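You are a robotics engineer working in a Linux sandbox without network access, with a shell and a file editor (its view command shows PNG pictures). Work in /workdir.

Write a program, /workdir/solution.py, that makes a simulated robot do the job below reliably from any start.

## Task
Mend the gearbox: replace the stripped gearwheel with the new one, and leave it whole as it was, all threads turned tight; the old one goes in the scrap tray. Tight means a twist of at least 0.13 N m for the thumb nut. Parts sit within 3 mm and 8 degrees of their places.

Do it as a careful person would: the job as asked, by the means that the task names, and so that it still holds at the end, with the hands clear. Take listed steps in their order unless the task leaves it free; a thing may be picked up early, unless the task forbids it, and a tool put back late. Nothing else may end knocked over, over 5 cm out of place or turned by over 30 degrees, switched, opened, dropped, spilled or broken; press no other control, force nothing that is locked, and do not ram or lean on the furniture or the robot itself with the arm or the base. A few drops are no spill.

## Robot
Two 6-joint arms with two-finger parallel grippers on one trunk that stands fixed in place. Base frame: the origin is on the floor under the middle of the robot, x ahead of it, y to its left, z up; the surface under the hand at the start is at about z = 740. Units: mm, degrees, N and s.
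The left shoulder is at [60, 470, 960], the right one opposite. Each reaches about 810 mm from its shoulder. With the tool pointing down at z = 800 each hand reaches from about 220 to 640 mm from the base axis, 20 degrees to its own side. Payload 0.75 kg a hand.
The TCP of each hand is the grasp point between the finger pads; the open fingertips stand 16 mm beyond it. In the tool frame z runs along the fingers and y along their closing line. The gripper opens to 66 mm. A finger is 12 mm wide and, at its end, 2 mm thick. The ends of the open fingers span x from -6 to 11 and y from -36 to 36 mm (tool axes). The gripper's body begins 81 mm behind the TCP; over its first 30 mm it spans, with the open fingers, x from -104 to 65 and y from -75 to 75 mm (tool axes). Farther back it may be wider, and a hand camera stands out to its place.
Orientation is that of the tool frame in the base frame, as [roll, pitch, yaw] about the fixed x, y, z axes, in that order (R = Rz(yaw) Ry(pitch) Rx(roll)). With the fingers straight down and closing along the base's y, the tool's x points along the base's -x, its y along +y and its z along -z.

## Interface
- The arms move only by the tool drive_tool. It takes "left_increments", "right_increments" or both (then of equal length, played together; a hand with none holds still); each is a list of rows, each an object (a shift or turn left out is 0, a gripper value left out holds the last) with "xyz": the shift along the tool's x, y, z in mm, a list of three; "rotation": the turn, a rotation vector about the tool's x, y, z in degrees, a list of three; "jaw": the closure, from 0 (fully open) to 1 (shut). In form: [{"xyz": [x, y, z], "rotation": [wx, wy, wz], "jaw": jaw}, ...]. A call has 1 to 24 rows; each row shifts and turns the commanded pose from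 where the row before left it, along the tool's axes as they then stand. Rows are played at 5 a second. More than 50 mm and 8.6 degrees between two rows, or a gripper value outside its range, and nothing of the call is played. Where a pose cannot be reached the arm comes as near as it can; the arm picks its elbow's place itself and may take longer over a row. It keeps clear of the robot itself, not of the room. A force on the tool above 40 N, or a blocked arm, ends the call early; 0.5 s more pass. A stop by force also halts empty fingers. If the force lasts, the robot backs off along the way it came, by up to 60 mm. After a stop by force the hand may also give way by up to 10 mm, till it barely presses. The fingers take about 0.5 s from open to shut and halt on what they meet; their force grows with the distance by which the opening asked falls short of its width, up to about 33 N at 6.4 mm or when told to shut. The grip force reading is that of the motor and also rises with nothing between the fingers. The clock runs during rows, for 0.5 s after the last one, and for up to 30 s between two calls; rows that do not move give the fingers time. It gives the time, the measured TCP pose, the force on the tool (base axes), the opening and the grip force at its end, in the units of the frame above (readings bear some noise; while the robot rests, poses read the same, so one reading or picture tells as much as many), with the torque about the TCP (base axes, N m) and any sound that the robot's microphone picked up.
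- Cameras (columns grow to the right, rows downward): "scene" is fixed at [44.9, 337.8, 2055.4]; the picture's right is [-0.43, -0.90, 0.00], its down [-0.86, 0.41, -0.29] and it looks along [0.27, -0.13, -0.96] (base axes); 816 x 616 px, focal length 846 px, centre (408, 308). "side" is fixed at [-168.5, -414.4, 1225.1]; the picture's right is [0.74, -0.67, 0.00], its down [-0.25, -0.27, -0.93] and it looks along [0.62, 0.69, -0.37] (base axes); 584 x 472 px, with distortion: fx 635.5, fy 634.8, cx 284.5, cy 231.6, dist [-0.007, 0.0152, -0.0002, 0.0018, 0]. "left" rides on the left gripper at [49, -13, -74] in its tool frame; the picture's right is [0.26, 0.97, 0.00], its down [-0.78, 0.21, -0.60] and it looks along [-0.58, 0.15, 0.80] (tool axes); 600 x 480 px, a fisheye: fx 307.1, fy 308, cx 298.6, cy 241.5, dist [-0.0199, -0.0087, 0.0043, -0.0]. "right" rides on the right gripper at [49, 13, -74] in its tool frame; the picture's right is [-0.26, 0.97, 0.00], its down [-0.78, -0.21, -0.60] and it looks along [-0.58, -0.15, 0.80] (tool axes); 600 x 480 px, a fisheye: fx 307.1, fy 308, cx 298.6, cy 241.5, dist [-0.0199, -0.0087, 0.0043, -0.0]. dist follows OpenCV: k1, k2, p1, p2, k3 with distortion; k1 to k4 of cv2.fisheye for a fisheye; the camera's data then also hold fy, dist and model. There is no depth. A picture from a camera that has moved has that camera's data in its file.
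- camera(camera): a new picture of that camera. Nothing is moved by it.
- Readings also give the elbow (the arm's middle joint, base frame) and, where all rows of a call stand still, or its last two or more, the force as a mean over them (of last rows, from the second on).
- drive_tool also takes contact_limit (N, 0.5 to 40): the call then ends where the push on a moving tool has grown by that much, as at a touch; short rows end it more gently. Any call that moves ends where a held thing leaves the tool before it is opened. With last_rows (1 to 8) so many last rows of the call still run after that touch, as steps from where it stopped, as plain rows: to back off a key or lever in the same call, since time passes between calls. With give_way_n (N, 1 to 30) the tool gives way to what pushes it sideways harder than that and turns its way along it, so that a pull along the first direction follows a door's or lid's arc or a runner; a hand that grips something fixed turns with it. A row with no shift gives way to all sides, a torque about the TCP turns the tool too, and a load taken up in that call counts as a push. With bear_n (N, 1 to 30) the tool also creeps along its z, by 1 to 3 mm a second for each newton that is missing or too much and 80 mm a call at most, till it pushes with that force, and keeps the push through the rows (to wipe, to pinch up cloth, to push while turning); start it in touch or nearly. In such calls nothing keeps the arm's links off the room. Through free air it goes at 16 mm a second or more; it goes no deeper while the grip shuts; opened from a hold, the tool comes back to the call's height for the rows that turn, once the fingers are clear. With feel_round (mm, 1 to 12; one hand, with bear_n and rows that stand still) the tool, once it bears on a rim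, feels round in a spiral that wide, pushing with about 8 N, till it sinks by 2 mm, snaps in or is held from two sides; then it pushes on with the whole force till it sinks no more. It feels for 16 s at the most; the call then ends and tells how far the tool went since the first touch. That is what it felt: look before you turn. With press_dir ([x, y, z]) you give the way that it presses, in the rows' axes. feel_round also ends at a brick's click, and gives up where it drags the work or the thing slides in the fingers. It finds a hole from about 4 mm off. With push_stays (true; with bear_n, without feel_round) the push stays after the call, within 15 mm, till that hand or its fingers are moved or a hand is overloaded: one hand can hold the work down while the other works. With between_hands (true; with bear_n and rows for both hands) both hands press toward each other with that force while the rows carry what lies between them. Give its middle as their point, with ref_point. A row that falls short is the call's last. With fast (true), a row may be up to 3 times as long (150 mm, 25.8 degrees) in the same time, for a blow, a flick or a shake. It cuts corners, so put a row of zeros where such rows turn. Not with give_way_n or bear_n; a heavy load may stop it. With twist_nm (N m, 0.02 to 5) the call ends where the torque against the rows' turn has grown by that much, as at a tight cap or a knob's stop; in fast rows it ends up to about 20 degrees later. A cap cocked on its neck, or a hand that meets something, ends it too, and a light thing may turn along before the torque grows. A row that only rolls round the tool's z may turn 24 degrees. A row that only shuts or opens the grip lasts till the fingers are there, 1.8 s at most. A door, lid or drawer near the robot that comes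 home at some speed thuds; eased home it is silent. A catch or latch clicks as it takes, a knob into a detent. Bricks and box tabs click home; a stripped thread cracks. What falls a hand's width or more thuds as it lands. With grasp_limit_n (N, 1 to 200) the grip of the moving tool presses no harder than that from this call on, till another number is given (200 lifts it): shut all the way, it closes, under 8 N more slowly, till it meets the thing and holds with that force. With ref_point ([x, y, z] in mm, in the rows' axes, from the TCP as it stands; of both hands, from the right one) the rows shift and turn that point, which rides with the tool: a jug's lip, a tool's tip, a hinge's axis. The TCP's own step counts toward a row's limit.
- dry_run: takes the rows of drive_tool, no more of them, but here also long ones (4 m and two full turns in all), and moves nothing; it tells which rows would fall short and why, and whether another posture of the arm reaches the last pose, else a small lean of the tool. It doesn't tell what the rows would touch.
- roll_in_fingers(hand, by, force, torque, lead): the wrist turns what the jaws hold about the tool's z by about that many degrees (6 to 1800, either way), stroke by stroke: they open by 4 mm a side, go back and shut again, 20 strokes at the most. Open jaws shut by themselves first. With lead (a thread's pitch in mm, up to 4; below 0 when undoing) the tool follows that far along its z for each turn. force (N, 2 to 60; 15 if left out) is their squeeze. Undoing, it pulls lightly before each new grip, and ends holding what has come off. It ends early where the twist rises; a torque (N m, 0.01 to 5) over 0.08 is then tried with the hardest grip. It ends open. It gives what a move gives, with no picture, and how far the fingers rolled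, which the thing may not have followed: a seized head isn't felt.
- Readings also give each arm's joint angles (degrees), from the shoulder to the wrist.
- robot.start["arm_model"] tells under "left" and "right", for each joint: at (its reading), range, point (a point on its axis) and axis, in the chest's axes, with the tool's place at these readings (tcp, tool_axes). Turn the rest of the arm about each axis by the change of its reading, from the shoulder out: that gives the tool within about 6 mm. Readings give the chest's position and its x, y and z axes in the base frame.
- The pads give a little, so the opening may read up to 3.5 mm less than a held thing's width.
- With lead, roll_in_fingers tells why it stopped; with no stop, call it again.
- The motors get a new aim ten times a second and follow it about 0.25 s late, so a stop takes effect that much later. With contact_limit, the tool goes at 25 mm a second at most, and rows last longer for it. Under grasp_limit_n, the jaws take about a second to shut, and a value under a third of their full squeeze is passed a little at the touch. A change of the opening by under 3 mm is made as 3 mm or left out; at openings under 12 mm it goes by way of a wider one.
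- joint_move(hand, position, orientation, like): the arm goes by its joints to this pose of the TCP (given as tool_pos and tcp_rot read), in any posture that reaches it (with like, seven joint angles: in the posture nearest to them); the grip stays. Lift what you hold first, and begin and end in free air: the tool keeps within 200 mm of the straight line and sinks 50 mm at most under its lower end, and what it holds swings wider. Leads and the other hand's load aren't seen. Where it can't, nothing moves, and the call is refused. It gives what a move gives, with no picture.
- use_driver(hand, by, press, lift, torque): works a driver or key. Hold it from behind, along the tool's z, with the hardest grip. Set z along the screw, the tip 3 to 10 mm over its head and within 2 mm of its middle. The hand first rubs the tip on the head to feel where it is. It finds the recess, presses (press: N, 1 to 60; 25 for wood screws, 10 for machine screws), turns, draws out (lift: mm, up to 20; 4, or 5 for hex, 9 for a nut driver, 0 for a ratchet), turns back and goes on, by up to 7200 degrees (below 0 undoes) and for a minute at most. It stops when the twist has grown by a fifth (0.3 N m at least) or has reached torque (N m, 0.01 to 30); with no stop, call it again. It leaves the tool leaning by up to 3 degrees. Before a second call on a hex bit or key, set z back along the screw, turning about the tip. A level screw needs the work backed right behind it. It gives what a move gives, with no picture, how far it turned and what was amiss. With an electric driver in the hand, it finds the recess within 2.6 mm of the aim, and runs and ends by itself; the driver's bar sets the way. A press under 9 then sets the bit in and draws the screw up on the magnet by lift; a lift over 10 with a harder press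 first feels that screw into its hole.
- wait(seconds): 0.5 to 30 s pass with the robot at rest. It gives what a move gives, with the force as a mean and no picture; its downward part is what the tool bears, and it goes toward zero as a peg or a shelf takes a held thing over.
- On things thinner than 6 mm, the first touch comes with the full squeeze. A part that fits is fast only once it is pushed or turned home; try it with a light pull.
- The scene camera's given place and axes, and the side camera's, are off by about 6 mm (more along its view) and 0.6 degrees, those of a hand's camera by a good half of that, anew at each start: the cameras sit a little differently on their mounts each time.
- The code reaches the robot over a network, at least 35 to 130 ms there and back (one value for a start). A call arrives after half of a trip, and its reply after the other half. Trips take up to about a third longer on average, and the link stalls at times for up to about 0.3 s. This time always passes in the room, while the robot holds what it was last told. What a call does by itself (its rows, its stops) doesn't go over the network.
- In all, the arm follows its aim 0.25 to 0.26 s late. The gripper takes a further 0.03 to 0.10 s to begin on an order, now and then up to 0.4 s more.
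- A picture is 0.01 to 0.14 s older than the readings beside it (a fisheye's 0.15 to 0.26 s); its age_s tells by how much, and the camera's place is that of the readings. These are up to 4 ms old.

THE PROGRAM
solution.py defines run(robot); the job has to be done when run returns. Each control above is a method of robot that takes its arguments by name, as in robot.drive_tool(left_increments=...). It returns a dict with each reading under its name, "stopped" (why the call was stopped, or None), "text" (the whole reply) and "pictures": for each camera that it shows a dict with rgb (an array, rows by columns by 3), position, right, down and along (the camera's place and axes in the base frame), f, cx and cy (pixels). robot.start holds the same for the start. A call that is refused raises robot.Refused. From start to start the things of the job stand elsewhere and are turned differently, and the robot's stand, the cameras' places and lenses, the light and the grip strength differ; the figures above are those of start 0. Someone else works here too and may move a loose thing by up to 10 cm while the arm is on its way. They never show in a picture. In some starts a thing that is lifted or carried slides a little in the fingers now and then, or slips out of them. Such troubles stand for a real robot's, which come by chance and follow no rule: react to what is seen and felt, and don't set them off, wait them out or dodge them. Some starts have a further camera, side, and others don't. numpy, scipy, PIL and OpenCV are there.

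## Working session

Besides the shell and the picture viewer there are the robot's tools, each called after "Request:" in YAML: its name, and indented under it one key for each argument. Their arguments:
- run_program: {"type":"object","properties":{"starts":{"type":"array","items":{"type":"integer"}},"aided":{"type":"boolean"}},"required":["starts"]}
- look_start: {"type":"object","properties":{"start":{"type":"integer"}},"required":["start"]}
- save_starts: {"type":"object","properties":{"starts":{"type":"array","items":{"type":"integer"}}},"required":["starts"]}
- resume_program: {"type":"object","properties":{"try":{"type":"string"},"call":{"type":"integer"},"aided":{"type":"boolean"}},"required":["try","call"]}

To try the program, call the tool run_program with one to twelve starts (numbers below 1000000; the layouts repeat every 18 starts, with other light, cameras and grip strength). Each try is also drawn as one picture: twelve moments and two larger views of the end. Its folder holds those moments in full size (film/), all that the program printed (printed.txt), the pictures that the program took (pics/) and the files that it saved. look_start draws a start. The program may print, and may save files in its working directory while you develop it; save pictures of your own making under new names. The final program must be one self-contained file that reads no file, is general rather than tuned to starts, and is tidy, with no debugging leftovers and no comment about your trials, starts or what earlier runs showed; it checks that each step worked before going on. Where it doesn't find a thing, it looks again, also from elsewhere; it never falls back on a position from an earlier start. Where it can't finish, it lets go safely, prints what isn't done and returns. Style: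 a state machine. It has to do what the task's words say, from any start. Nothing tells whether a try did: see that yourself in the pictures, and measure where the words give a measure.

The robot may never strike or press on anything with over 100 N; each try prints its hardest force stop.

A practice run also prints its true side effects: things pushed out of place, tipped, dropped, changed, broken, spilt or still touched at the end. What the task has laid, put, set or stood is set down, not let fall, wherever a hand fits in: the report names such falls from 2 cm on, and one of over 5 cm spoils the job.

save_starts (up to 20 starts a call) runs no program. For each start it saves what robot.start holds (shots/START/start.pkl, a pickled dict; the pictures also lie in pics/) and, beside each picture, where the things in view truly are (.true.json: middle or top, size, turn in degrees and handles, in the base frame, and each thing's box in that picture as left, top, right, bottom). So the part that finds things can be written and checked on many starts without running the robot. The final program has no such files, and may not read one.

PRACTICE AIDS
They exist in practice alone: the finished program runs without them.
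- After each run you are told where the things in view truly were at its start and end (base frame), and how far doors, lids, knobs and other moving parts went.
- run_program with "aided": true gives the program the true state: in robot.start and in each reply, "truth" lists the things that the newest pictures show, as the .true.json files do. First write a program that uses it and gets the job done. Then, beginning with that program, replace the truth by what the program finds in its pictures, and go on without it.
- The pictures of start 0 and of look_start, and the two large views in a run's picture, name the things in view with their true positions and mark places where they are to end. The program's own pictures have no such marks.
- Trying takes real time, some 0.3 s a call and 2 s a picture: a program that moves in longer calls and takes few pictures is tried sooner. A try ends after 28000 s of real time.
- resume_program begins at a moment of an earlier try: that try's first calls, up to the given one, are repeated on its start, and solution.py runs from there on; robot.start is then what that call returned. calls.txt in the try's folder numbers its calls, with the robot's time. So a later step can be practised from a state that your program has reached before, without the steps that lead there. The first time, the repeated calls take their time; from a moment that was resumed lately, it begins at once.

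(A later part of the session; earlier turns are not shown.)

```bash
cd /workdir/dev; cat p5_find.py p6_hand.py; cat dev.py devlog.py t34.py stub.py
```

```text
from p4_parts import *
from dataclasses import dataclass, replace
# ------------------------------------------------------------------ finding things by colour and shape

EDGE_ON = 0.25  # a disc that is foreshortened to less than this would match any straight edge
BLUE, RED, YELLOW, WHITE = (-1, 0, 1), (1, -1, 0), (0, 1, -1), (0, 0, 1)


@dataclass
class Look:
    """How a thing stands out from above: its size and height, a hue (weights of log colours) and how much."""
    half: object
    top: float
    hue: tuple
    contrast: float
    cell: float
    symmetry: float = 0.0

    def probes(self):
        """Pairs of points just inside and outside the outline."""
        rim = Solid(0, 0, 0, 0, self.half).rim
        rim = rim[np.linspace(0, len(rim) - 1, 36).astype(int)]
        outward = rim[:, [4, 3, 5]] * (1, -1, 0) * np.resize((1.3, 3.0), 36)[:, None] * self.cell
        return np.stack([rim[:, :3] - outward, rim[:, :3] + outward], 1)


BOARD_LOOK = Look((230, 120), 0, YELLOW, 0.25, 4.0, 180)
TRAY_LOOK = Look((50, 50), 20, RED, 0.4, 3.0, 90)
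GEARBOX_LOOK = Look((49, 11), 87, BLUE, 0.35, 2.0, 180)
BAR_LOOK = Look((73, 11), 10, BLUE, 0.35, 2.0, 180)
NEW_GEAR_LOOK = Look(24.5, 9, WHITE, 0.3, 2.0)
OLD_GEAR_LOOK = Look(24.5, 9, YELLOW, 0.3, 2.0)
NUT_LOOK = Look(13.0, 11, YELLOW, 0.3, 1.5)


def log_colours(picture, pixels):
    """Log colours at an array of pixels; NaN where the picture does not show them."""
    u = pixels.astype(np.float32)
    colours = np.log(cv2.remap(picture.soft, u[..., 0], u[..., 1], cv2.INTER_LINEAR) ** 2 + 0.03)
    colours[~picture.shows(u)] = np.nan
    return colours


def level_grid(centre, cells, cell, height):
    steps = np.arange(-cells, cells + 1) * cell
    x, y = np.meshgrid(centre[0] + steps, centre[1] + steps, indexing="ij")
    return np.stack([x, y, np.full_like(x, height)], -1)


def find_shapes(picture, look, centre, radius, floor, least=0.45):
    """(score, pose) of the places within `radius` where the thing may stand, the likeliest first."""
    probes = look.probes() / look.cell
    cells, border = int(radius / look.cell), int(np.linalg.norm(probes, axis=2).max()) + 2
    hue = log_colours(picture, picture.project(level_grid(centre, cells + border, look.cell, floor + look.top))) @ look.hue
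    hue = (hue / look.contrast).astype(np.float32)
    size = 2 * cells + 1
    step = np.degrees(1.5 / border)
    yaws = np.arange(0, look.symmetry, step) if look.symmetry else np.zeros(1)
    best, best_yaw = np.zeros((size, size), np.float32), np.zeros((size, size))
    for yaw in yaws:
        score = np.zeros_like(best)
        for (i, j, _), (k, m, _) in np.round(probes @ rot_z(yaw).T).astype(int) + border:
            contrast = hue[i:i + size, j:j + size] - hue[k:k + size, m:m + size]
            score += np.clip(cv2.patchNaNs(contrast, 0.2), -0.5, 1)
        score = cv2.GaussianBlur(score / len(probes), (0, 0), 0.8)
        best_yaw[score > best] = yaw
        best = np.maximum(best, score)
    places = level_grid(centre, cells, look.cell, floor)
    peaks = (best >= cv2.dilate(best, np.ones((15, 15)))) & (best > least) \
        & (np.linalg.norm(places[..., :2] - centre[:2], axis=2) < radius)
    found = [(float(best[i, j]), frame(rot_z(best_yaw[i, j]), places[i, j])) for i, j in np.argwhere(peaks)]
    return sorted(found, key=lambda f: -f[0])


def fallen_places(picture, look, centre, radius, floors):
    """Poses at which a part may have come to rest on one of some levels, flat or on its edge."""
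    looks = [look] if look.symmetry else [look, replace(look, half=(look.half, 8), top=look.half, symmetry=180)]
    found = [(score - 0.1 * (shape is not look), raised(pose, shape.top - look.top)) for shape in looks for floor in floors
             for score, pose in find_shapes(picture, shape, centre, radius, floor, 0.45)[:5]]
    return [pose for _, pose in sorted(found, key=lambda f: -f[0])]


def stands_out(picture, look, solid, pose):
    """The share of a solid's surroundings from which it differs by the part's hue."""
    u = picture.project(apply(pose, np.vstack([solid.rim[:, :3] + (0, 0, z) for z in (solid.z0, solid.z1)])))
    hull = cv2.convexHull(u.astype(np.float32))[:, 0]
    border = np.vstack([np.linspace(a, b, int(norm(b - a)) + 1) for a, b in zip(hull, np.roll(hull, -1, 0))])
    spokes = border - border.mean(0)
    inner, outer = (log_colours(picture, border[None] + step)[0] @ look.hue
                    for step in (-0.35 * spokes, 5 * spokes / np.linalg.norm(spokes, axis=1)[:, None]))
    contrast = (np.percentile(np.nan_to_num(inner, nan=-9), 70) - outer) / look.contrast
    return float(np.mean(np.nan_to_num(np.clip(contrast, 0, 1), nan=0.4)))


def any_way_up(picture, solids, boss, place):
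    """Likely (pose, merit) pairs of a part that is seen at about this place, whichever way it is tilted.

    The two sides of a round part differ only by the `boss` on one of them, so that counts extra.
    """
    def facing(pose):
        return unit(eye - pose[:3, 3]) @ pose[:3, 2]

    middle, free = np.array((0, 0, 7.0)), (10, 10, 10, 8, 8, 5)
    point, eye = apply(place, middle), picture.pose[:3, 3]
    rough, fits = [], []
    for tilt in (0, 20, 40, 65, 90, 115, 140, 160, 180) if boss else (0, 15, 30):
        for way in np.linspace(0, 360, int(14 * np.sin(np.radians(tilt))) + 1, endpoint=False):
            R = turn(rot_z(way) @ (tilt, 0, 0)) @ place[:3, :3]
            _, start = slide(picture, solids, frame(R, point - R @ middle), 14)
            rough.append(refine(picture, solids, start, start, free, (), (5, 3.5, 2.5, 2)))
    rough.sort(key=lambda fit: -fit[1])
    for side in (1, -1):
        for start in [pose for pose, _ in rough if side * facing(pose) > EDGE_ON][:4]:
            pose, merit = refine(picture, solids, start, start, free)
            if boss and side * (boss.z0 - middle[2]) > 0:
                merit += 0.7 * (refine(picture, [boss], pose, pose, [0.1] * 6, (), (2,))[1] - 0.25)
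            if side * facing(pose) > EDGE_ON:
                fits.append((pose, merit + 0.04 * (min(tilt_of(pose), lean_of(pose)) < 8)))
    return fits


class FreeSpace:
    """A map of where the table is bare, kept up from pictures."""
    CELL = 4.0

    def __init__(self, centre):
        self.grid = level_grid(centre, 44, self.CELL, TABLE_TOP)
        self.bare = np.zeros(self.grid.shape[:2], bool)
        self.barred = np.zeros_like(self.bare)

    def update(self, picture, hiding=()):
        """Takes over what the picture shows; `hiding` lists the (solids, pose) of things in front of the table."""
        colours = log_colours(picture, picture.project(self.grid))
        unseen = np.isnan(colours[..., 0])
        for solids, pose in hiding:
            eye, points = apply(inv(pose), picture.pose[:3, 3]), apply(inv(pose), self.grid.reshape(-1, 3))
            for solid in solids:
                unseen |= solid.hides(eye, points, -6.0).reshape(unseen.shape)
        usual = np.median(colours[~unseen], axis=0)
        colours[unseen] = usual
        colours = cv2.GaussianBlur(colours, (0, 0), 1.0)
        steep = np.abs(colours - cv2.GaussianBlur(colours, (0, 0), 1.5)).max(2) > 0.06
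        odd = (np.ptp(colours - usual, axis=2) > 0.25) | (np.abs((colours - usual).mean(2)) > 1.0)
        shown = cv2.dilate(unseen.astype(np.uint8), np.ones((5, 5))) == 0
        self.bare[shown] = ~(steep | odd)[shown]

    def bar(self, point):
        self.barred |= np.linalg.norm((self.grid - point)[..., :2], axis=2) < 30

    def radii(self):
        """For each point of the grid, how far around it the table is bare."""
        free = np.pad(self.bare & ~self.barred, 1).astype(np.uint8)
        return cv2.distanceTransform(free, cv2.DIST_L2, 5)[1:-1, 1:-1] * self.CELL
from p5_find import *
# ------------------------------------------------------------------ choosing a pose for the hand

PINCH = np.array([1.0, 0.0, 12.5])  # where the pads take a thing, in tool axes
LEANS = (0, 6, 12, 18, 24, 30)
STEEP_LEANS = (-18, -30, 36, -40, 44, 50)
LEAN_RANGE = (-42, 53)  # any farther, and the gripper's body meets the table
# The tilts at which a part may be left, each with a cost. Its edge and its back are stages in turning it over.
ON_TABLE = {tilt + side: abs(tilt) + 2 * side for tilt in range(-24, 25, 6) for side in (0, 180)} | {90: 150, -90: 150}
IN_TRAY = {tilt + side: abs(tilt) for tilt in range(-60, 61, 6) for side in (0, 180)}
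# Cross sections of a finger: z, then its extent in x and, outward from the gripping face, in y.
FINGER_SECTIONS = np.array([(-81, -30, 21, 8, 42), (-50, -26, 21, 7, 35), (-24, -17, 16, 4, 19), (16, -3, 8, 0, 3)])


def hand_points(opening):
    """Points on the fingers, the gripper's body, its camera and the wrist."""
    points = [(x, y, -81) for x in np.linspace(-104, 65, 14) for y in np.linspace(-75, 75, 13)]
    points += [(x, y, -66) for x in (35, 52, 70) for y in (-35, -12, 12, 35)]
    points += [(x, y, z) for x, z in ((-104, -120), (-104, -160), (-45, -235), (45, -160), (45, -235)) for y in (-40, 0, 40)]
    for z in np.arange(16, -81, -6):
        x0, x1, y0, y1 = (np.interp(z, FINGER_SECTIONS[:, 0], column) for column in FINGER_SECTIONS.T[1:])
        points += [(x, side * (opening / 2 + y), z) for x in (x0, (x0 + x1) / 2, x1) for y in (y0, y1) for side in (1, -1)]
    return np.array(points, float)


def clearance(points, bodies):
    return min([solid.distance(apply(inv(pose), points)).min() for solids, pose in bodies for solid in solids],
               default=np.inf)


def leaning(yaw, lean):
    """The tool leant about its closing line, with the fingers pointing away from the camera's side."""
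    return pointing_down(yaw) @ turn((0, -lean, 0))


def grasp_pose(point, yaw, lean):
    R = leaning(yaw, lean)
    return frame(R, np.asarray(point) + (0, 0, 0.1 * abs(lean)) - R @ PINCH)


def ways_down(in_hand, stances):
    """The cost and tilt of those stances to which a leaning hand can bring its load."""
    upright = heading(-in_hand[[2, 0], 2])
    return [(cost, tilt) for tilt, cost in stances.items() if LEAN_RANGE[0] <= wrap(upright + tilt) <= LEAN_RANGE[1]]


def standing(solids, R, point):
    """The pose of a body that is turned by R and touches the level of a point, right above it."""
    rims = np.vstack([solid.rim[:, :3] + (0, 0, z) for solid in solids for z in (solid.z0, solid.z1)]) @ R.T
    return frame(R, point - (*rims[:, :2].mean(0), rims[:, 2].min()))


def view_pose(arm, point, distance, yaw=None):
    """A pose that points at a place from a distance, leaning no more than the reach demands."""
    for lean in range(0, 45, 5):
        outward = rot_z(arm.bearing(point))
        R = outward @ turn((0, -lean, 0)) @ outward.T @ pointing_down(arm.bearing(point) if yaw is None else yaw)
        pose = frame(R, np.asarray(point) - R[:, 2] * distance)
        if arm.span(pose) < EASY_SPAN + 10:
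            break
    return pose


def carried_level(in_hand, point, yaw):
    """The tool's pose, at about this yaw, that holds its load level with the load's foot at a point."""
    tool = inv(in_hand)
    return frame(rot_z(yaw - yaw_of(tool)), point) @ tool
from p8_states import *
import devlog,pickle,os,time,glob
class Rob:
    def __init__(s,r,n=0): s.r=r;s.n=n;s.start=r.start;s.Refused=r.Refused;s.clock=0
    def __getattr__(s,k):
        f=getattr(s.r,k)
        def g(**kw):
            s.n+=1;x=f(**kw);s.clock=x.get('clock',s.clock)
            if k=='camera': devlog.STATE['truth']=[t for t in x.get('truth',[]) if t['name'] in ('thumb nut','bearing bar','gearwheel','stripped gearwheel')]
            t=[l for l in x['text'].split('\n') if 'sound' in l.lower() or 'heard' in l.lower()]
            if t or x.get('stopped'): note('  !!',s.n,s.clock,x.get('stopped'),t);print('!!',s.n,x.get('stopped'),t)
            return x
        return g
def truth(job,*names):
    T=job.robot.camera(camera='scene').get('truth',[])
    note('  TRUE',[(t['name'],t['centre'],t['yaw'],t['tilt']) for t in T if t['name'] in names])
def checkpoint(job,tag=None):
    r=job.robot;tag=tag or job.state.name
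    note('==',tag,'call',r.n,'clock',r.clock)
    if job.state.name=='RECOVER': truth(job,'thumb nut','gearbox bed','bearing bar','gearwheel','stripped gearwheel','scrap tray')
    job.robot=job.left.robot=job.right.robot=None
    pickle.dump((job,r.n,[k for k in r.start['pictures']]),open('ck_%04d_%s.pkl'%(r.n,tag),'wb'))
    job.robot=job.left.robot=job.right.robot=r
    if job.state.name in STOP: raise SystemExit('stop')
Job.checkpoint=checkpoint
STOP=[]
def start(robot,stop=()):
    STOP[:]=stop
    job=Job(Rob(robot))
    try: job.run()
    except SystemExit as e: print('EXIT',e)
def restore(robot,run,call):
    job,n,cams=pickle.load(open(glob.glob('/workdir/runs/%s*/ck_%04d_*.pkl'%(run,call))[0],'rb'))
    r=Rob(robot,n);r.start=dict(robot.start,pictures=dict.fromkeys(cams));job.robot=job.left.robot=job.right.robot=r
    return job
def resume(robot,run,call,stop=()):
    STOP[:]=stop
    try: restore(robot,run,call).run()
    except SystemExit as e: print('EXIT',e)
# ---- deliberate drops, to practise recovery
def dropper(p,names=None,limit=2,seed=None):
    rng=np.random.default_rng(seed);orig=Arm.drive;st=dict(n=0)
    def drive(arm,rows,**o):
        part=arm.load
        if part and len(rows)>4 and st['n']<limit and (names is None or any(n in part.name for n in names)) and rng.random()<p*len(rows)/10:
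            st['n']+=1;k=int(rng.integers(1,len(rows)))
            orig(arm,rows[:k],**o)
            orig(arm,[{'jaw':jaw_for(part.width+8)},{}]);orig(arm,[{'jaw':1.0},{}])
            T=arm.robot.camera(camera='scene').get('truth',[])
            note('DROP',part.name,'from',(arm.pose@part.in_hand)[:3,3],[(t['name'],t['centre'],t['tilt']) for t in T if 'centre' in t and t['name'] in('thumb nut','gearbox bed','bearing bar','gearwheel','stripped gearwheel')])
            if arm.opening<part.width-5: raise Trouble('dropped on purpose')
            return orig(arm,rows[k:],**o)
        return orig(arm,rows,**o)
    Arm.drive=drive
# ---- juggling: drop parts at many places and put them upright again
TN={'left thumb nut':'thumb nut','right thumb nut':'thumb nut','new gearwheel':'gearwheel','bearing bar':'bearing bar','stripped gearwheel':'stripped gearwheel'}
def true_of(job,part):
    T=job.robot.camera(camera='scene').get('truth',[])
    return [(t['centre'],t['tilt']) for t in T if t['name']==TN[part.name]]
def drop(job,part,rng,where,tilt=0):
    arm=job.left
    job.pick_up(arm,part)
    if where=='table': P=np.array((rng.uniform(340,480),rng.uniform(370,450),TRAVEL_HEIGHT-rng.uniform(0,60)))
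    elif where=='box': P=apply(job.box,(rng.uniform(-70,70),rng.uniform(-35,35),rng.uniform(125,150)))
    else:
        P=apply(job.board,(0,0,0))+job.board[:3,0]*np.sign(job.board[1,0])*rng.uniform(170,240)+job.board[:3,1]*rng.uniform(-50,50);P[2]=TRAVEL_HEIGHT-rng.uniform(0,40)
    job.travel(arm,frame(leaning(arm.bearing(P)+rng.choice((-90,90)),tilt),P))
    arm.drive([{'jaw':jaw_for(part.width+8)},{},{},{}]);job.lose(arm);job.robot.wait(seconds=2)
    note('DROP',part.name,where,P,true_of(job,part))
def juggle(robot,plan,seed=0):
    STOP[:]=['REMOVE_NUTS'];job=Job(Rob(robot));rng=np.random.default_rng(int(abs(robot.start['left_tool_pos'][0]*10))+seed)
    try: job.run()
    except SystemExit: pass
    STOP[:]=[];lost=set()
    for k,(name,where,tilt) in enumerate(plan):
        part=dict(gear=job.new_gear,nut=job.nuts[0],nut2=job.nuts[1])[name]
        if name in lost: continue
        job.checkpoint('J%d'%k)
        try:
            if part.mounted: job.unscrew(part)
            drop(job,part,rng,where,tilt)
        except Trouble as t:
            note('TROUBLE before drop',t);job.recover();continue
        job.checkpoint('D%d'%k);before=true_of(job,part);n=job.robot.n
        for tries in range(3):
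            try: job.park(job.left,part);break
            except Trouble as t: note('TROUBLE',t);print('  trouble',t);job.recover()
        else: lost.add(name)
        print(k,name,where,before,'->',true_of(job,part),job.robot.n-n,'calls','LOST'*(name in lost));note('RESULT',true_of(job,part))
        if job.left.load: break
import numpy as np,pickle,os
np.set_printoptions(precision=2,suppress=True,linewidth=200)
STATE=dict(n=0,on=True,keep=True)
def note(*a):
    if STATE['on']:
        with open('log.txt','a') as f: print(*['%.2f'%x if isinstance(x,(float,np.floating)) else x for x in a],file=f)
def snap(tag,picture,arm=None,**kw):
    if not STATE['keep']: return
    import cv2
    STATE['n']+=1;os.makedirs('shots',exist_ok=True);p=picture
    d=dict(tag=tag,png=cv2.imencode('.png',p.rgb)[1],focal=p.focal,centre=p.centre,dist=p.dist,fisheye=p.fisheye,pose=p.pose,**kw)
    if arm is not None: d.update(mount=arm.mount,opening=arm.opening,read=arm.read,joints=arm.joints,offsets=arm.offsets.copy(),side=arm.side)
    pickle.dump(d,open('shots/%03d_%s.pkl'%(STATE['n'],tag),'wb'))
def record(arm,before,q,ways,step,learn):
    with open('moves.pkl','ab') as f: pickle.dump(dict(side=arm.side,before=before,q=q,after=arm.joints,way=ways[-1],n=len(ways),step=step,learn=learn,edge=arm.breakaway.copy(),load=arm.load and arm.load.name,reach=arm.reach(arm.read[:3,3]),err=(arm.read-arm.forward(q)[0])[:3,3]),f)
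def TRUTH(): return STATE.get('truth')
from t30 import *
import time,multiprocessing as mp,devlog,os
devlog.STATE.update(on=False,keep=False);cv2.setNumThreads(1)
def one(i):
    f,p,d,t=C[i];t0=time.time();run=os.path.dirname(os.path.dirname(f))
    job=pickle.load(open(sorted(glob.glob(run+'/ck_*_D*.pkl'))[0],'rb'))[0]
    if 'box' in d: job.box=d['box']
    part=job.new_gear if 'gear' in d['name'] else job.nuts[0]
    if not hasattr(part,'shape') or 1:
        new=gear('g',NEW_GEAR_LOOK,False) if 'gear' in d['name'] else nut('n',0);new.pose=d['G'];new.fallen=True;new.mounted=False
    job.parts=[job.nuts[1]];c=d['G'][:3,3]
    M=job.spot(p,new,c,d['radius']);u=p.project(np.array(t['centre']))
    vis=bool(p.shows(u[None])[0]) and norm((np.array(t['centre'])-c)[:2])<d['radius'] and t['centre'][2]!=843
    if M is None: v='MISS' if vis else 'none'
    else: v='FALSE' if norm(apply(M,(0,0,7))[:2]-t['centre'][:2])>32 else 'TILT' if abs(tilt_of(M)-t['tilt'])>12 else 'ok'
    return v,f.split('/')[-3],f.split('/')[-1][:3],d['name'][-3:],d['radius'],t['centre'],t['tilt'],M is not None and (apply(M,(0,0,7)).round().tolist(),round(tilt_of(M))),round(time.time()-t0,1)
C=cases(*sys.argv[1:])
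if __name__=='__main__':
    with mp.Pool(2) as P: R=P.map(one,range(len(C)),1)
    print(Counter(r[0] for r in R),max(r[-1] for r in R))
    for r in R:
        if r[0] not in('ok','none'): print(*r)
import sys;sys.path.insert(0,'/workdir/dev')
import dev
def run(robot): dev.start(robot)
```

```bash
cd /workdir/dev; sed -n 1,330p p7_job.py
```

```text
from p6_hand import *
from collections import Counter
from contextlib import suppress
from enum import Enum, auto
# ------------------------------------------------------------------ the cell: what is where, and handling it

TRAVEL_HEIGHT = BOARD_TOP + 150
SIDE_LIMIT = 505.0  # the hands go no farther to the side than about their own shoulders
FRONT_LIMIT = 560.0
TURNING_LINE = 400.0  # at this y a hand has room to lean both ways
EASY_REACH, LEANING_REACH = 548.0, 635.0
# How far a thing may lie from where it is expected: x, y, z in mm and the turns about them in degrees.
FIRST_SIGHT = (10, 10, 8, 4, 4, 5)
SEEN_BEFORE = (3, 3, 2, 1, 1, 2)
LYING = (5, 5, 4, 1.2, 1.2, 5)
SLANTING = (5, 5, 5, 6, 6, 5)
IN_FINGERS = (3, 0.7, 3, 2, 2.5, 2)
GOOD_FIT = 0.55
HARDEST_GRIP = 200
OUT_OF_REACH = 600  # the cost of a grasp that is not even tried
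TRAY_SOLIDS = [Solid(0, 0, 0, 22, (50, 50))]
TRAY_FLOOR = 4.0


@dataclass(eq=False)
class Part:
    """A part of the gearbox. It is mounted, in a hand, or lies loose at `pose`."""
    name: str
    shape: list
    underside: list
    boss: object
    look: Look
    width: float
    pinch_height: float
    squeeze: float
    x: float = 0.0
    seat: float = 0.0
    guide_top: float = 0.0
    mounted: bool = True
    rise: float = 0.0
    turns_left: float = 0.0
    pose: object = None
    in_hand: object = None
    parking: object = None
    put_away: bool = False
    fallen: bool = False

    @property
    def solids(self):
        return self.shape + self.underside if self.fallen else self.shape

    @property
    def thread(self):
        return THREAD_LENGTH if self.look is NUT_LOOK else 0.0

    def slipped_on(self):
        """Notes that it has been slid onto its pins, as far as it goes without turning."""
        self.mounted, self.rise, self.turns_left = True, self.thread, self.thread / THREAD_PITCH

    @property
    def round(self):
        return np.isscalar(self.look.half)

    @property
    def in_place(self):
        return self.mounted and self.rise < self.thread + 3

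    @property
    def radius(self):
        return float(np.max(self.look.half))

    def grip_point(self, place):
        """Where the pads are to take it: a little below the middle of its rim, whichever way up it lies."""
        middle = (self.shape[0].z0 + self.shape[0].z1) / 2
        return apply(place, (0, 0, middle)) - (0, 0, middle - self.pinch_height)


def nut(name, x):
    return Part(name, nut_solids(), NUT_UNDERSIDE, NUT_COLLAR, NUT_LOOK, 25.5, 7.0, 15, x, NUT_SEAT, STUD_TOP)


def gear(name, look, mounted):
    shape = gear_solids()
    return Part(name, shape, GEAR_UNDERSIDE, shape[1], look, 48.5, 4.5, 25, PIN_X, GEAR_SEAT, PIN_TOP, mounted)


class Cell:
    """The robot's knowledge of the workplace, and its ways of looking at things and moving them."""

    def __init__(self, robot):
        self.robot = robot
        self.left, self.right = Arm(robot, "left"), Arm(robot, "right")
        self.nuts = [nut("left thumb nut", -STUD_X), nut("right thumb nut", STUD_X)]
        self.bar = Part("bearing bar", bar_solids(), [], None, BAR_LOOK, 21.3, 4.5, 30, 0.0, BAR_SEAT, STUD_TOP)
        self.old_gear = gear("stripped gearwheel", OLD_GEAR_LOOK, True)
        self.new_gear = gear("new gearwheel", NEW_GEAR_LOOK, False)
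        self.parts = self.nuts + [self.bar, self.old_gear, self.new_gear]
        self.table = FreeSpace((400, self.left.shoulder[1] - 30))
        self.board = self.box = self.tray = None

    # ---- what stands where

    def gearbox(self, without=None):
        on = [part for part in self.parts if part.mounted and part is not without]
        return gearbox_solids(self.old_gear in on or self.new_gear in on, self.bar in on,
                              {part.x: part.rise for part in self.nuts if part in on})

    def seat_of(self, part):
        return self.box @ shift(part.x, 0, part.seat)

    def place_of(self, part):
        return raised(self.seat_of(part), part.rise) if part.mounted else part.pose

    def loose(self):
        return [part for part in self.parts if not part.mounted and part.in_hand is None and part.pose is not None]

    def awkwardness(self, arm, pose, opening, part, tray=True):
        """A cost for a pose at which the hand takes or leaves a part: stretch, lean, twist and crowding."""
        points = apply(pose, hand_points(opening))
        bodies = [(self.gearbox(without=part), self.box)] + [(TRAY_SOLIDS, self.tray)] * tray \
            + [(other.solids[:1], other.pose) for other in self.loose() if other is not part]
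        across = self.board[:3, 1] * np.sign(self.board[0, 1])
        beyond_board = ((points - self.board[:3, 3]) @ across).max() - BOARD_LOOK.half[1]
        bearing, reach = arm.bearing(pose[:3, 3]), arm.reach(pose[:3, 3])
        twisted = abs(wrap(yaw_of(pose) - bearing))
        outward, sideways, _ = np.degrees(np.arcsin(np.clip(rot_z(-bearing) @ pose[:3, 2], -1, 1)))
        strain = 1.5 * max(0.0, arm.span(pose) - EASY_SPAN) + 30 * max(0.0, outward - np.clip((reach - 260) / 6, 5, 31)) \
            + 0.6 * lean_of(pose) + 0.03 * twisted + 400 * (twisted + 1.2 * abs(sideways) > 165)
        crowding = 3 * max(0.0, 10 - clearance(points, bodies)) + 0.3 * max(0.0, beyond_board - 25) \
            + 10 * max(0.0, np.abs(points[:, 1]).max() - max(SIDE_LIMIT + 110, abs(pose[1, 3]) + 12))
        return strain + crowding * (10 if lean_of(pose) > 32 else 1)

    def yaws_for(self, arm, part, place):
        if not part.round:
            return heading(place[:3, 0]) + np.array([0, 180])
        if 20 < tilt_of(place) < 160:
            return heading(place[:3, 2]) + np.array([0, 180])
        return arm.bearing(place[:3, 3]) + np.arange(-150, 151, 15)

    def choose_grasp(self, arm, part, place):
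        """The cost, yaw and lean of the best grasp of a part at a place."""
        point, stances = part.grip_point(place), IN_TRAY if part is self.old_gear else ON_TABLE
        in_the_open = self.floor_at(point) == TABLE_TOP and arm.reach(point) < 520
        choices = []
        for lean in LEANS + STEEP_LEANS * bool(in_the_open):
            if choices and min(choices)[0] < 0.6 * abs(lean):
                break
            for yaw in self.yaws_for(arm, part, place):
                pose = grasp_pose(point, yaw, lean)
                slope = np.degrees(abs(pose[:3, 1] @ place[:3, 2]))
                cost = self.awkwardness(arm, pose, part.width + 16, part) + 4 * max(0.0, slope - 2) \
                    + min(ways_down(inv(pose) @ place, stances))[0]
                if not part.round and not part.mounted:
                    cost += self.awkwardness(arm, self.seat_of(part) @ inv(place) @ pose, part.width + 10, part)
                choices.append((cost, yaw, lean))
        return min(choices)

    def choose_parking(self, part):
        """A free place on the table for a part. The small parts leave room for the bar."""
        grid, room = self.table.grid, self.table.radii() - part.radius
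        for other in self.parts:
            point = other.pose[:3, 3] if other in self.loose() else other.parking if other is self.bar else None
            if other is not part and point is not None:
                room = np.minimum(room, np.linalg.norm((grid - point)[..., :2], axis=2) - other.radius - part.radius)
        distance = np.linalg.norm((grid - self.box[:3, 3])[..., :2], axis=2)
        reach = np.linalg.norm((grid - self.left.shoulder)[..., :2], axis=2)
        merit = np.minimum(room, 32) - 0.03 * np.abs(distance - 260) - 0.1 * np.abs(reach - np.clip(reach, 280, 480))
        if part.in_hand is not None and lean_of(part.in_hand) > 30:
            merit -= 0.3 * np.abs(grid[..., 1] - TURNING_LINE) + 0.05 * np.abs(reach - 380)
        best = np.unravel_index(np.where(grid[..., 1] < SIDE_LIMIT, merit, -np.inf).argmax(), merit.shape)
        note("parking", part.name, grid[best], room[best])
        part.parking = grid[best]
        return room[best]

    def survey_table(self, arm):
        self.travel(arm, frame(pointing_down(0), (350, arm.shoulder[1] - 20, 1040)))
        picture = arm.picture()
        self.table.update(picture, self.load_of(arm))
        snap("parking", picture, arm, bare=self.table.bare.copy(), grid=self.table.grid)

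    # ---- moving

    def travel(self, arm, goal, opening=None):
        """Goes to a pose by way of a height at which the hand and its load clear everything."""
        def overhead(pose):
            x, y, z = pose[:3, 3]
            return frame(pose[:3, :3], (x, np.clip(y, -SIDE_LIMIT, SIDE_LIMIT), max(z, TRAVEL_HEIGHT)))

        if norm(gap(arm.pose, goal)[:2]) > 40 or norm(gap(arm.pose, goal)[3:]) > 30:
            if norm(gap(arm.pose, overhead(arm.pose))) > 12:
                arm.move(overhead(arm.pose))
            if norm(gap(goal, overhead(goal))) > 12:
                arm.move(overhead(goal), opening=opening)
        arm.move(goal, opening=opening)

    def rest(self, arm):
        home = frame(pointing_down(0), (290, arm.shoulder[1], 990))
        if norm(gap(arm.pose, home)[:3]) > 30:
            self.travel(arm, home)

    def make_way(self, arm):
        self.rest(self.right if arm is self.left else self.left)

    # ---- looking

    def scene_pictures(self):
        for camera in ("scene", "side"):
            if camera in self.robot.start["pictures"]:
                yield Picture(self.robot.camera(camera=camera)["pictures"][camera])

    def pictures_around(self, arm, point, distance):
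        """Pictures of a place from above it and then from all around."""
        for x, y in ((0, 0), (0, 100), (0, -100), (-90, 0), (80, 0)):
            aim = np.clip(np.asarray(point) + (x, y, 0), (0, -SIDE_LIMIT, 0), (FRONT_LIMIT, SIDE_LIMIT, np.inf))
            self.travel(arm, view_pose(arm, aim, distance), opening=None if arm.load else FULL_OPENING)
            yield arm.picture()

    def load_of(self, arm):
        return [(arm.load.solids, arm.pose @ arm.load.in_hand)] if arm.load else []

    def accept_gearbox(self, arm, seen):
        """The gearbox stands level on the board, so what it seems to lack of that is the arm's own error."""
        before = arm.pose
        arm.correct(levelled(seen, BOARD_TOP) @ inv(seen) @ before)
        new = levelled(arm.pose @ inv(before) @ seen, BOARD_TOP)
        note("      fix", gap(before, arm.pose)[2:5], "box", gap(self.box, new)[[0, 1, 5]], "tool", apply(inv(new), arm.pose[:3, 3]))
        self.box = new

    def fix(self, arm):
        """Takes a close look at the gearbox, and returns the picture."""
        picture, solids, others = arm.picture(), self.gearbox(), self.load_of(arm)
        seen, score = locate(picture, solids, self.box, SEEN_BEFORE, others, 10)
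        if score < GOOD_FIT + 0.15:
            note("   weak", score)
            wider = locate(picture, solids, self.box, FIRST_SIGHT, others, 50, (-4, 0, 4), (-4, 0, 4))
            if wider[1] > score + 0.05:
                seen, score = wider
        snap("fix", picture, arm, G=self.box, M=seen, S=solids, others=others)
        note("   score", score)
        if score < GOOD_FIT:
            raise Trouble("the gearbox is not where it was")
        self.accept_gearbox(arm, seen)
        picture.pose = arm.pose @ arm.mount
        return picture

    def learn_roll(self, arm):
        """Measures the offset of the wrist's roll: with it wrong, the gearbox seems to shift as the hand passes over."""
        centre, views = apply(self.box, (0, 0, 60)), []
        for side in (-60, 60):
            self.travel(arm, view_pose(arm, centre + rot_z(arm.bearing(centre)) @ (0, side, 0), 130))
            self.fix(arm)
            views.append((arm.joints, inv(arm.pose) @ self.box))
        tools = [arm.forward(joints + arm.offsets)[0] for joints, _ in views]
        boxes = [levelled(tool @ seen) for tool, (_, seen) in zip(tools, views)]
        way = gap(*tools)[:2]
        seen_way = gap(*[box @ inv(seen) for box, (_, seen) in zip(boxes, views)])[:2] - gap(*boxes)[:2]
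        error = wrap(heading(seen_way) - heading(way))
        note("   roll", error, norm(seen_way) - norm(way), gap(*boxes))
        if abs(error) > 14 or abs(norm(seen_way) - norm(way)) > 5 or abs(gap(*boxes)[5]) > 1.5:
            raise Trouble("the gearbox has moved between two looks")
        arm.offsets[5] += error * arm.clockwise
        arm.roll_known, self.box = True, levelled(arm.pose @ views[1][1], BOARD_TOP)

    def gearbox_guesses(self, picture):
        """Ever more poses at which to search: the last one, those of the blue bar, then all around."""
        yield [self.box]
        if self.bar.mounted:
            for _, pose in find_shapes(picture, GEARBOX_LOOK, self.box[:3, 3], 150, BOARD_TOP, 0.6)[:2]:
                yield [pose @ frame(rot_z(180 * (pose[:3, 0] @ self.box[:3, 0] < 0)))]
        yield [shift(x, y) @ self.box @ frame(rot_z(yaw))
               for x in range(-100, 101, 50) for y in range(-100, 101, 50) for yaw in range(-40, 41, 8)]

    def find_gearbox(self, arm, doubtful=None):
        """Finds the gearbox from above, and returns the picture. A `doubtful` part may or may not be on its pins."""
        self.make_way(arm)
        solids = self.gearbox()
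        for picture in self.pictures_around(arm, apply(self.box, (doubtful.x if doubtful else 0, 0, 60)), 130):
            others = self.load_of(arm)
            if doubtful:
                others.append((doubtful.solids, raised(self.seat_of(doubtful), doubtful.thread)))
            for guesses in self.gearbox_guesses(picture):
                if len(guesses) > 1:
                    slid = sorted((slide(picture, solids, guess, 45, others) for guess in guesses), key=lambda s: -s[0])
                    guesses = [levelled(pose, BOARD_TOP) for _, pose in slid[:5]]
                seen, score = best_fit(locate(picture, solids, guess, FIRST_SIGHT, others, 50, (-4, 0, 4), (-8, 0, 8))
                                       for guess in guesses)
                snap("findbox", picture, arm, G=self.box, M=seen, S=solids, others=others)
                note("   find box", score)
                if score > GOOD_FIT + 0.1:
                    self.accept_gearbox(arm, seen)
                    if not arm.roll_known:
                        self.learn_roll(arm)
                        return self.find_gearbox(arm, doubtful)
                    picture.pose = arm.pose @ arm.mount
                    return picture
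        raise Trouble("the gearbox cannot be found")

    def floor_at(self, point):
        on_board = (np.abs(apply(inv(self.board), point)[:2]) < BOARD_LOOK.half).all()
        return BOARD_TOP if on_board else TABLE_TOP

    def taken(self, part, pose):
        """Whether the twin of a part is known to be at this pose."""
        return any(norm(gap(self.place_of(other), pose)[:2]) < 16 for other in self.parts
                   if other is not part and other.width == part.width and other.in_hand is None)

    def may_lie(self, part, pose):
        """Whether a part could rest at this pose: within reach, on the gearbox or on the floor beside it."""
        middle = apply(pose, (0, 0, 7))
        on_gearbox = (np.abs(apply(inv(self.box), middle)[:2]) < (75, 33)).all()
        height = middle[2] - self.floor_at(middle) - PLATE_TOP * on_gearbox
        return -8 < height < part.radius + 12 + 45 * on_gearbox and not self.taken(part, pose) \
            and min(self.left.reach(middle), self.right.reach(middle)) < LEANING_REACH + 50

    def spot(self, picture, part, centre, radius):
        """The pose of a loose part that a hand's picture shows within `radius` of a point, or None."""
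        if part.fallen:
            return self.spot_fallen(picture, part, centre, radius)
        found = [pose for _, pose in find_shapes(picture, part.look, centre, radius, self.floor_at(centre), 0.6)[:6]]
        for pose in sorted(found, key=lambda pose: norm(pose[:3, 3] - centre)):
            if pose[:3, 0] @ part.pose[:3, 0] < 0:
                pose = pose @ frame(rot_z(180))
            seen, score = locate(picture, part.solids, pose, (5, 5, 8, 1.2, 1.2, 5), (), 8, (0,), (-9, 0, 9))
            if score < GOOD_FIT + 0.2:
                slants = [seen @ frame(turn(rot_z(way) @ (12, 0, 0)), (0, 0, dz))
                          for way in range(0, 360, 60) for dz in (0, 5)]
                slanted = best_fit(refine(picture, part.solids, start, start, SLANTING) for start in slants)
                note("   slanted", score, slanted[1], tilt_of(slanted[0]))
                if slanted[1] > score + 0.1:
                    seen, score = slanted
```

```bash
cd /workdir/dev; sed -n 330,620p p7_job.py
```

```text
                    seen, score = slanted
            snap("spot", picture, None, G=pose, M=seen, S=part.solids)
            note("   spot", part.name, score, gap(part.pose, seen))
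            if score > GOOD_FIT and not self.taken(part, seen):
                return seen
        return None

    def spot_fallen(self, picture, part, centre, radius):
        places, floors = [], self.floor_at(centre) + np.array((0, PLATE_TOP, BAR_SEAT))
        for pose in fallen_places(picture, part.look, centre, radius, floors):
            u = picture.project(pose[:3, 3])
            if self.may_lie(part, pose) and all(norm(u - picture.project(other[:3, 3])) > 15 for other in places):
                places.append(pose)
        fits = [fit for pose in places[:4] for fit in any_way_up(picture, part.solids, part.boss, pose)
                if self.may_lie(part, fit[0]) and stands_out(picture, part.look, part.shape[0], fit[0]) > 0.7]
        note("   fallen", part.name, [(round(s, 2), M[:3, 3].round(), round(tilt_of(M))) for M, s in sorted(fits, key=lambda f: -f[1])[:3]])
        seen, merit = best_fit(fits + [(part.pose, 0.0)])
        snap("fallen", picture, None, G=frame(p=centre), M=seen, S=part.solids, name=part.name, T=TRUTH(), radius=radius, box=self.box, board=self.board)
        return seen if merit > GOOD_FIT + 0.05 else None

    def notice_neighbours(self, picture, part):
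        for other in self.loose():
            if other is not part and other is not self.old_gear and norm(gap(part.pose, other.pose)[:2]) < 250:
                seen = self.spot(picture, other, other.pose[:3, 3], 120)
                other.pose = other.pose if seen is None else seen

    def find_part(self, arm, part):
        """Finds a loose part near its last place or, failing that, anywhere within reach and any way up."""
        self.make_way(arm)
        last = part.pose[:3, 3]
        elsewhere = [np.array((400, share * arm.shoulder[1], TABLE_TOP)) for share in (1.1, 0.6, 0.1)]
        for centre in [last] + sorted(elsewhere, key=lambda point: norm(point - last)):
            for picture in self.pictures_around(arm, centre, 165):
                seen = self.spot(picture, part, centre, 220)
                if seen is not None:
                    part.pose = seen
                    return self.notice_neighbours(picture, part)
            part.fallen = True
        raise Trouble(f"the {part.name} cannot be found")

    def study(self, arm, part):
        """Sees from close by, and from a little to one side, how a fallen part lies."""
        point = part.grip_point(part.pose)
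        views = [raised(grasp_pose(point + 20 * pointing_down(yaw)[:, 0], yaw, lean), 60)
                 for yaw in self.yaws_for(arm, part, part.pose) for lean in LEANS[::2]]
        self.travel(arm, min(views, key=lambda pose: self.awkwardness(arm, pose, FULL_OPENING, part)), FULL_OPENING)
        seen = self.spot(arm.picture(), part, point, 40)
        if seen is None:
            raise Trouble(f"the {part.name} is not where it seemed to be")
        part.pose, part.fallen = seen, tilt_of(seen) > 10
        if tilt_of(seen) < 10 and part.round:
            part.pose = levelled(seen)

    def look_closer(self, arm, part):
        if part.mounted:
            self.fix(arm)
            return
        picture = arm.picture()
        seen, score = locate(picture, part.solids, part.pose, SLANTING if part.fallen else LYING, (),
                             45 if part.fallen else 20, (0,), (-3, 0, 3))
        snap("closer", picture, arm, G=part.pose, M=seen, S=part.solids)
        note("   closer", score, gap(part.pose, seen))
        if score < GOOD_FIT - 0.1:
            raise Trouble(f"the {part.name} is not where it was")
        part.pose = seen

    def check_hold(self, arm, picture=None):
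        """Sees how the load sits in the fingers. Tells whether it is held square and deep enough to be fitted."""
        part = arm.load
        if arm.opening < part.width - 5:
            raise Trouble(f"the {part.name} has slipped out")
        picture, guess = picture or arm.picture(), arm.pose @ part.in_hand
        seen, score = locate(picture, part.solids, guess, IN_FINGERS, (), 14, (0,), (-4, 0, 4))
        snap("held", picture, arm, G=guess, M=seen, S=part.solids)
        note("   held", score, "chg", gap(part.in_hand, inv(arm.pose) @ seen), "at", (inv(arm.pose) @ seen)[:3, 3], arm.opening)
        if score < GOOD_FIT - 0.1:
            return False
        part.in_hand = inv(arm.pose) @ seen
        off = apply(part.in_hand, (0, 0, part.pinch_height)) - PINCH
        return lean_of(part.in_hand) < 12 and abs(off[0]) < 7 and -3 < off[2] < 6

    def height_on_gearbox(self, picture, part, spread=3.0):
        """How far above its seat a part is seen, and how well it is seen."""
        body = [(self.gearbox(without=part), self.box)]
        seat = self.seat_of(part)
        seen, score = best_fit(refine(picture, part.solids, raised(seat, part.rise + dz), raised(seat, part.rise),
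                                      (0.3, 0.3, spread, 0.5, 0.5, 0.3), body, (4, 3, 2, 2))
                               for dz in spread * np.arange(-1, 1.1, 0.5))
        note("   height", part.name, seen[2, 3] - seat[2, 3], score)
        return seen[2, 3] - seat[2, 3], score

    # ---- taking and leaving

    def close_on(self, arm, part, yaw, lean, squeeze):
        """Comes down on a part in steps, each with a fresh look, and shuts the fingers on it."""
        def grasp():
            place = self.place_of(part)
            along = yaw if part.round else yaw + wrap(heading(place[:3, 0]) - yaw, 180)
            return grasp_pose(part.grip_point(place), along, lean)

        for height in (55, 18):
            self.travel(arm, raised(grasp(), height), opening=min(FULL_OPENING, part.width + 18))
            self.look_closer(arm, part)
        arm.move(grasp(), step=8)
        arm.settle(grasp(), loose=1.5)
        note("   grasp", part.name, yaw, lean, gap(grasp(), arm.pose))
        arm.shut(squeeze)
        if abs(arm.opening - part.width) > 4:
            raise Trouble(f"the fingers have missed the {part.name}")

    def lift(self, arm, part):
        """Draws a gripped part straight up, off its pins if it is on any, and sees that it alone has come along."""
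        start, from_pins = arm.pose, part.mounted
        height = 12 + from_pins * (part.guide_top - part.seat - part.rise)
        part.pose = self.place_of(part)
        arm.load, part.in_hand, part.mounted, part.put_away = part, inv(start) @ part.pose, False, False
        arm.move(raised(start, height), step=4, learn=False)
        picture = arm.picture()
        if from_pins:
            body, score = best_fit(locate(picture, self.gearbox(), guess, SEEN_BEFORE, self.load_of(arm), 10)
                                   for guess in (self.box, arm.pose @ inv(start) @ self.box))
            risen = gap(self.box @ shift(part.x), body @ shift(part.x))[2]
            note("   LIFTED", part.name, gap(start, arm.pose)[2], score, risen)
            if gap(start, arm.pose)[2] - risen * (score > GOOD_FIT) < 0.35 * height:
                arm.move(start, step=4, learn=False)
                part.mounted = True
                self.let_go(arm, part)
                raise Trouble(f"the {part.name} sticks to the gearbox")
        self.check_hold(arm, picture)
        arm.move(raised(start, height + 15))

    def pick_up(self, arm, part):
        if arm.load is part:
            return
        if part.mounted:
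            self.find_gearbox(arm)
        else:
            self.find_part(arm, part)
            if part.fallen:
                self.study(arm, part)
        cost, yaw, lean = self.choose_grasp(arm, part, self.place_of(part))
        note("   grasp cost", cost)
        if cost > OUT_OF_REACH:
            raise Trouble(f"the hand cannot get at the {part.name}")
        self.close_on(arm, part, yaw, lean, part.squeeze)
        self.lift(arm, part)

    def let_go(self, arm, part, spare=12):
        start = arm.pose
        arm.load = part.in_hand = None
        arm.relax()
        arm.open(part.width + spare)
        arm.move(raised(start, 35), step=12)

    def set_down(self, arm, part, point, stances):
        """Lowers the load till it stands at a point, and lets go of it. Tells whether it is left upright."""
        def pose_for(yaw, tilt):
            tool = carried_level(part.in_hand, point, yaw)
            R = turn(-tilt * tool[:3, 1]) @ (tool @ part.in_hand)[:3, :3]
            return standing(part.shape + part.underside, R, point) @ inv(part.in_hand)

        on_table = stances is ON_TABLE
        spare = 12 if on_table else 8
        # A part is stood on its edge from the side, since only from there can the hand lean far enough both ways.
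        choices = [(cost, arm.bearing(point) + twisted, tilt) for cost, tilt in ways_down(part.in_hand, stances)
                   for twisted in range(-90, 91, 15) if abs(tilt) != 90 or abs(twisted) > 70]
        _, yaw, tilt = min((cost + self.awkwardness(arm, pose_for(yaw, tilt), part.width + spare, part, on_table), yaw, tilt)
                           for cost, yaw, tilt in choices)
        self.travel(arm, raised(pose_for(yaw, tilt), 35))
        self.check_hold(arm)
        goal = pose_for(yaw, tilt)
        arm.move(raised(goal, 9), step=10)
        arm.settle(moved(goal, np.r_[8 * arm.drift(point), 0, 0, 0]), loose=4, tries=2)
        arm.dip(5 - gap(arm.pose, goal)[2])
        note("   set down", part.name, yaw, tilt, _, gap(goal, arm.pose))
        if gap(goal, arm.pose)[2] > 5:
            self.table.bar(point)
            raise Trouble(f"the {part.name} has not come down to the surface")
        part.pose = levelled(arm.pose @ part.in_hand, point[2])
        self.let_go(arm, part, spare)
        return abs(tilt) < 45

    def free_place(self, arm, part):
        """A place on the table for the load, after a look from beside it to see that it is still free."""
        self.choose_parking(part)
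        for _ in range(3):
            planned = part.parking
            self.travel(arm, frame(pointing_down(0), (planned[0], planned[1] - 60 - part.radius, TRAVEL_HEIGHT)))
            picture = arm.picture()
            self.table.update(picture, self.load_of(arm))
            snap("parking", picture, arm, bare=self.table.bare.copy(), grid=self.table.grid)
            if self.choose_parking(part) < 8:
                self.survey_table(arm)
                self.choose_parking(part)
            elif norm(part.parking - planned) < 40:
                break
        if self.choose_parking(part) < 2:
            raise Trouble(f"there is no free place for the {part.name}")
        return part.parking

    def park(self, arm, part):
        """Puts a part on the table, upright. One that has fallen on its back is turned over a quarter at a time."""
        for _ in range(5):
            self.pick_up(arm, part)
            if self.set_down(arm, part, self.free_place(arm, part), ON_TABLE):
                return
        raise Trouble(f"the {part.name} cannot be turned upright")

    def slide_gearbox(self, target):
        """Takes the gearbox by its bar and shifts it with most of its weight borne, lest the board come along."""
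        arm, bar = self.left, self.bar
        self.find_gearbox(arm)
        farther = max(self.box, target, key=lambda pose: arm.reach(pose[:3, 3]))
        here, self.box = self.box, farther
        _, yaw, lean = self.choose_grasp(arm, bar, self.place_of(bar))
        self.box = here
        self.close_on(arm, bar, yaw + heading(here[:3, 0]) - heading(farther[:3, 0]), lean, HARDEST_GRIP)
        hold = inv(self.box) @ arm.pose
        try:
            for pose, step in ((self.box, 3), (target, 6)):
                arm.move(raised(pose @ hold, 8 * (arm.reach(pose[:3, 3]) / 470) ** 2), step=step, learn=False)
                note("   slid", gap(pose @ hold, arm.pose))
            arm.move(raised(target @ hold, -1), step=3, learn=False)
        finally:
            self.box = levelled(arm.pose @ inv(hold), BOARD_TOP)
        self.let_go(arm, bar, 20)
        self.find_gearbox(arm)

    def mount(self, arm, part):
        """Finds the tips of the pins with the part in the hand, slides it down on them and lets go."""
        tip = apply(self.box, (part.x, 0, part.guide_top))
        seat = self.seat_of(part)
        choices = []
        for yaw in self.yaws_for(arm, part, seat):
            pose = carried_level(part.in_hand, seat[:3, 3], yaw)
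            reversed_ends = not part.round and (pose @ part.in_hand)[:3, 0] @ seat[:3, 0] < 0
            choices.append((self.awkwardness(arm, pose, part.width + 10, part) + 40 * reversed_ends, yaw))
        yaw = min(choices)[1]

        def holding(height, aside=(0, 0, 0)):
            point = apply(self.box, (part.x, 0, height)) + aside
            if part.round:
                return carried_level(part.in_hand, point, yaw)
            poses = [frame(self.box[:3, :3] @ rot_z(end), point) @ inv(part.in_hand) for end in (0, 180)]
            return min(poses, key=lambda pose: abs(wrap(yaw_of(pose) - yaw)))

        def above_tip():
            """The height of the part's highest hole over the tips."""
            holes = [(0, 0, 0)] if part.round else [(-STUD_X, 0, 0), (STUD_X, 0, 0)]
            P = apply(inv(self.box) @ arm.pose @ part.in_hand, holes)  # dev
            note("      holes", P.ravel())
            return apply(inv(self.box) @ arm.pose @ part.in_hand, holes)[:, 2].max() - part.guide_top

        beside = pointing_down(yaw) @ (0, 24, 0) * (not part.round)
        self.travel(arm, holding(STUD_TOP + 30, beside))
        self.check_hold(arm, self.fix(arm))
        for attempt in range(10):
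            arm.move(holding(part.guide_top + 5, beside))
            if not self.check_hold(arm, self.fix(arm)):
                raise Trouble(f"the {part.name} sits askew in the fingers")
            search = rot_z(137.5 * attempt) @ (0.35 * np.sqrt(max(0, attempt - 2)), 0, 0)
            drift = arm.drift(tip)
            arm.move(holding(part.guide_top, 4 * drift + search), step=10)
            arm.settle(holding(part.guide_top, 3.5 * drift + search), 0.7, 8, drift, 3 if part.round else 0.3)
            b = above_tip(), gap(holding(part.guide_top, 3.5 * drift + search), arm.pose)  # dev
            arm.dip(above_tip() + 5)
            self.check_hold(arm)
            note("PROBE", attempt, b, above_tip())
            if above_tip() < -2.4:
                break
            arm.move(holding(part.guide_top + 5), step=5, learn=False)
        else:
            raise Trouble(f"the {part.name} does not find its place")
        arm.move(holding(part.seat + part.thread - 2), step=3, learn=False)
        self.check_hold(arm)
        note("   seated", above_tip() + part.guide_top - part.seat - part.thread)
        if above_tip() + part.guide_top > part.seat + part.thread + 4:
            raise Trouble(f"the {part.name} sticks above its seat")
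        part.pose = arm.pose @ part.in_hand
        part.slipped_on()
        self.let_go(arm, part, 10)
        self.look_on_pins(self.fix(arm), part)
        if not part.in_place:
            raise Trouble(f"the {part.name} does not sit in its place")

    def look_on_pins(self, picture, part):
        part.slipped_on()
        height, score = self.height_on_gearbox(picture, part)
        part.mounted = score > GOOD_FIT - 0.15
        part.rise = part.rise if height < part.thread + 3 else height
```

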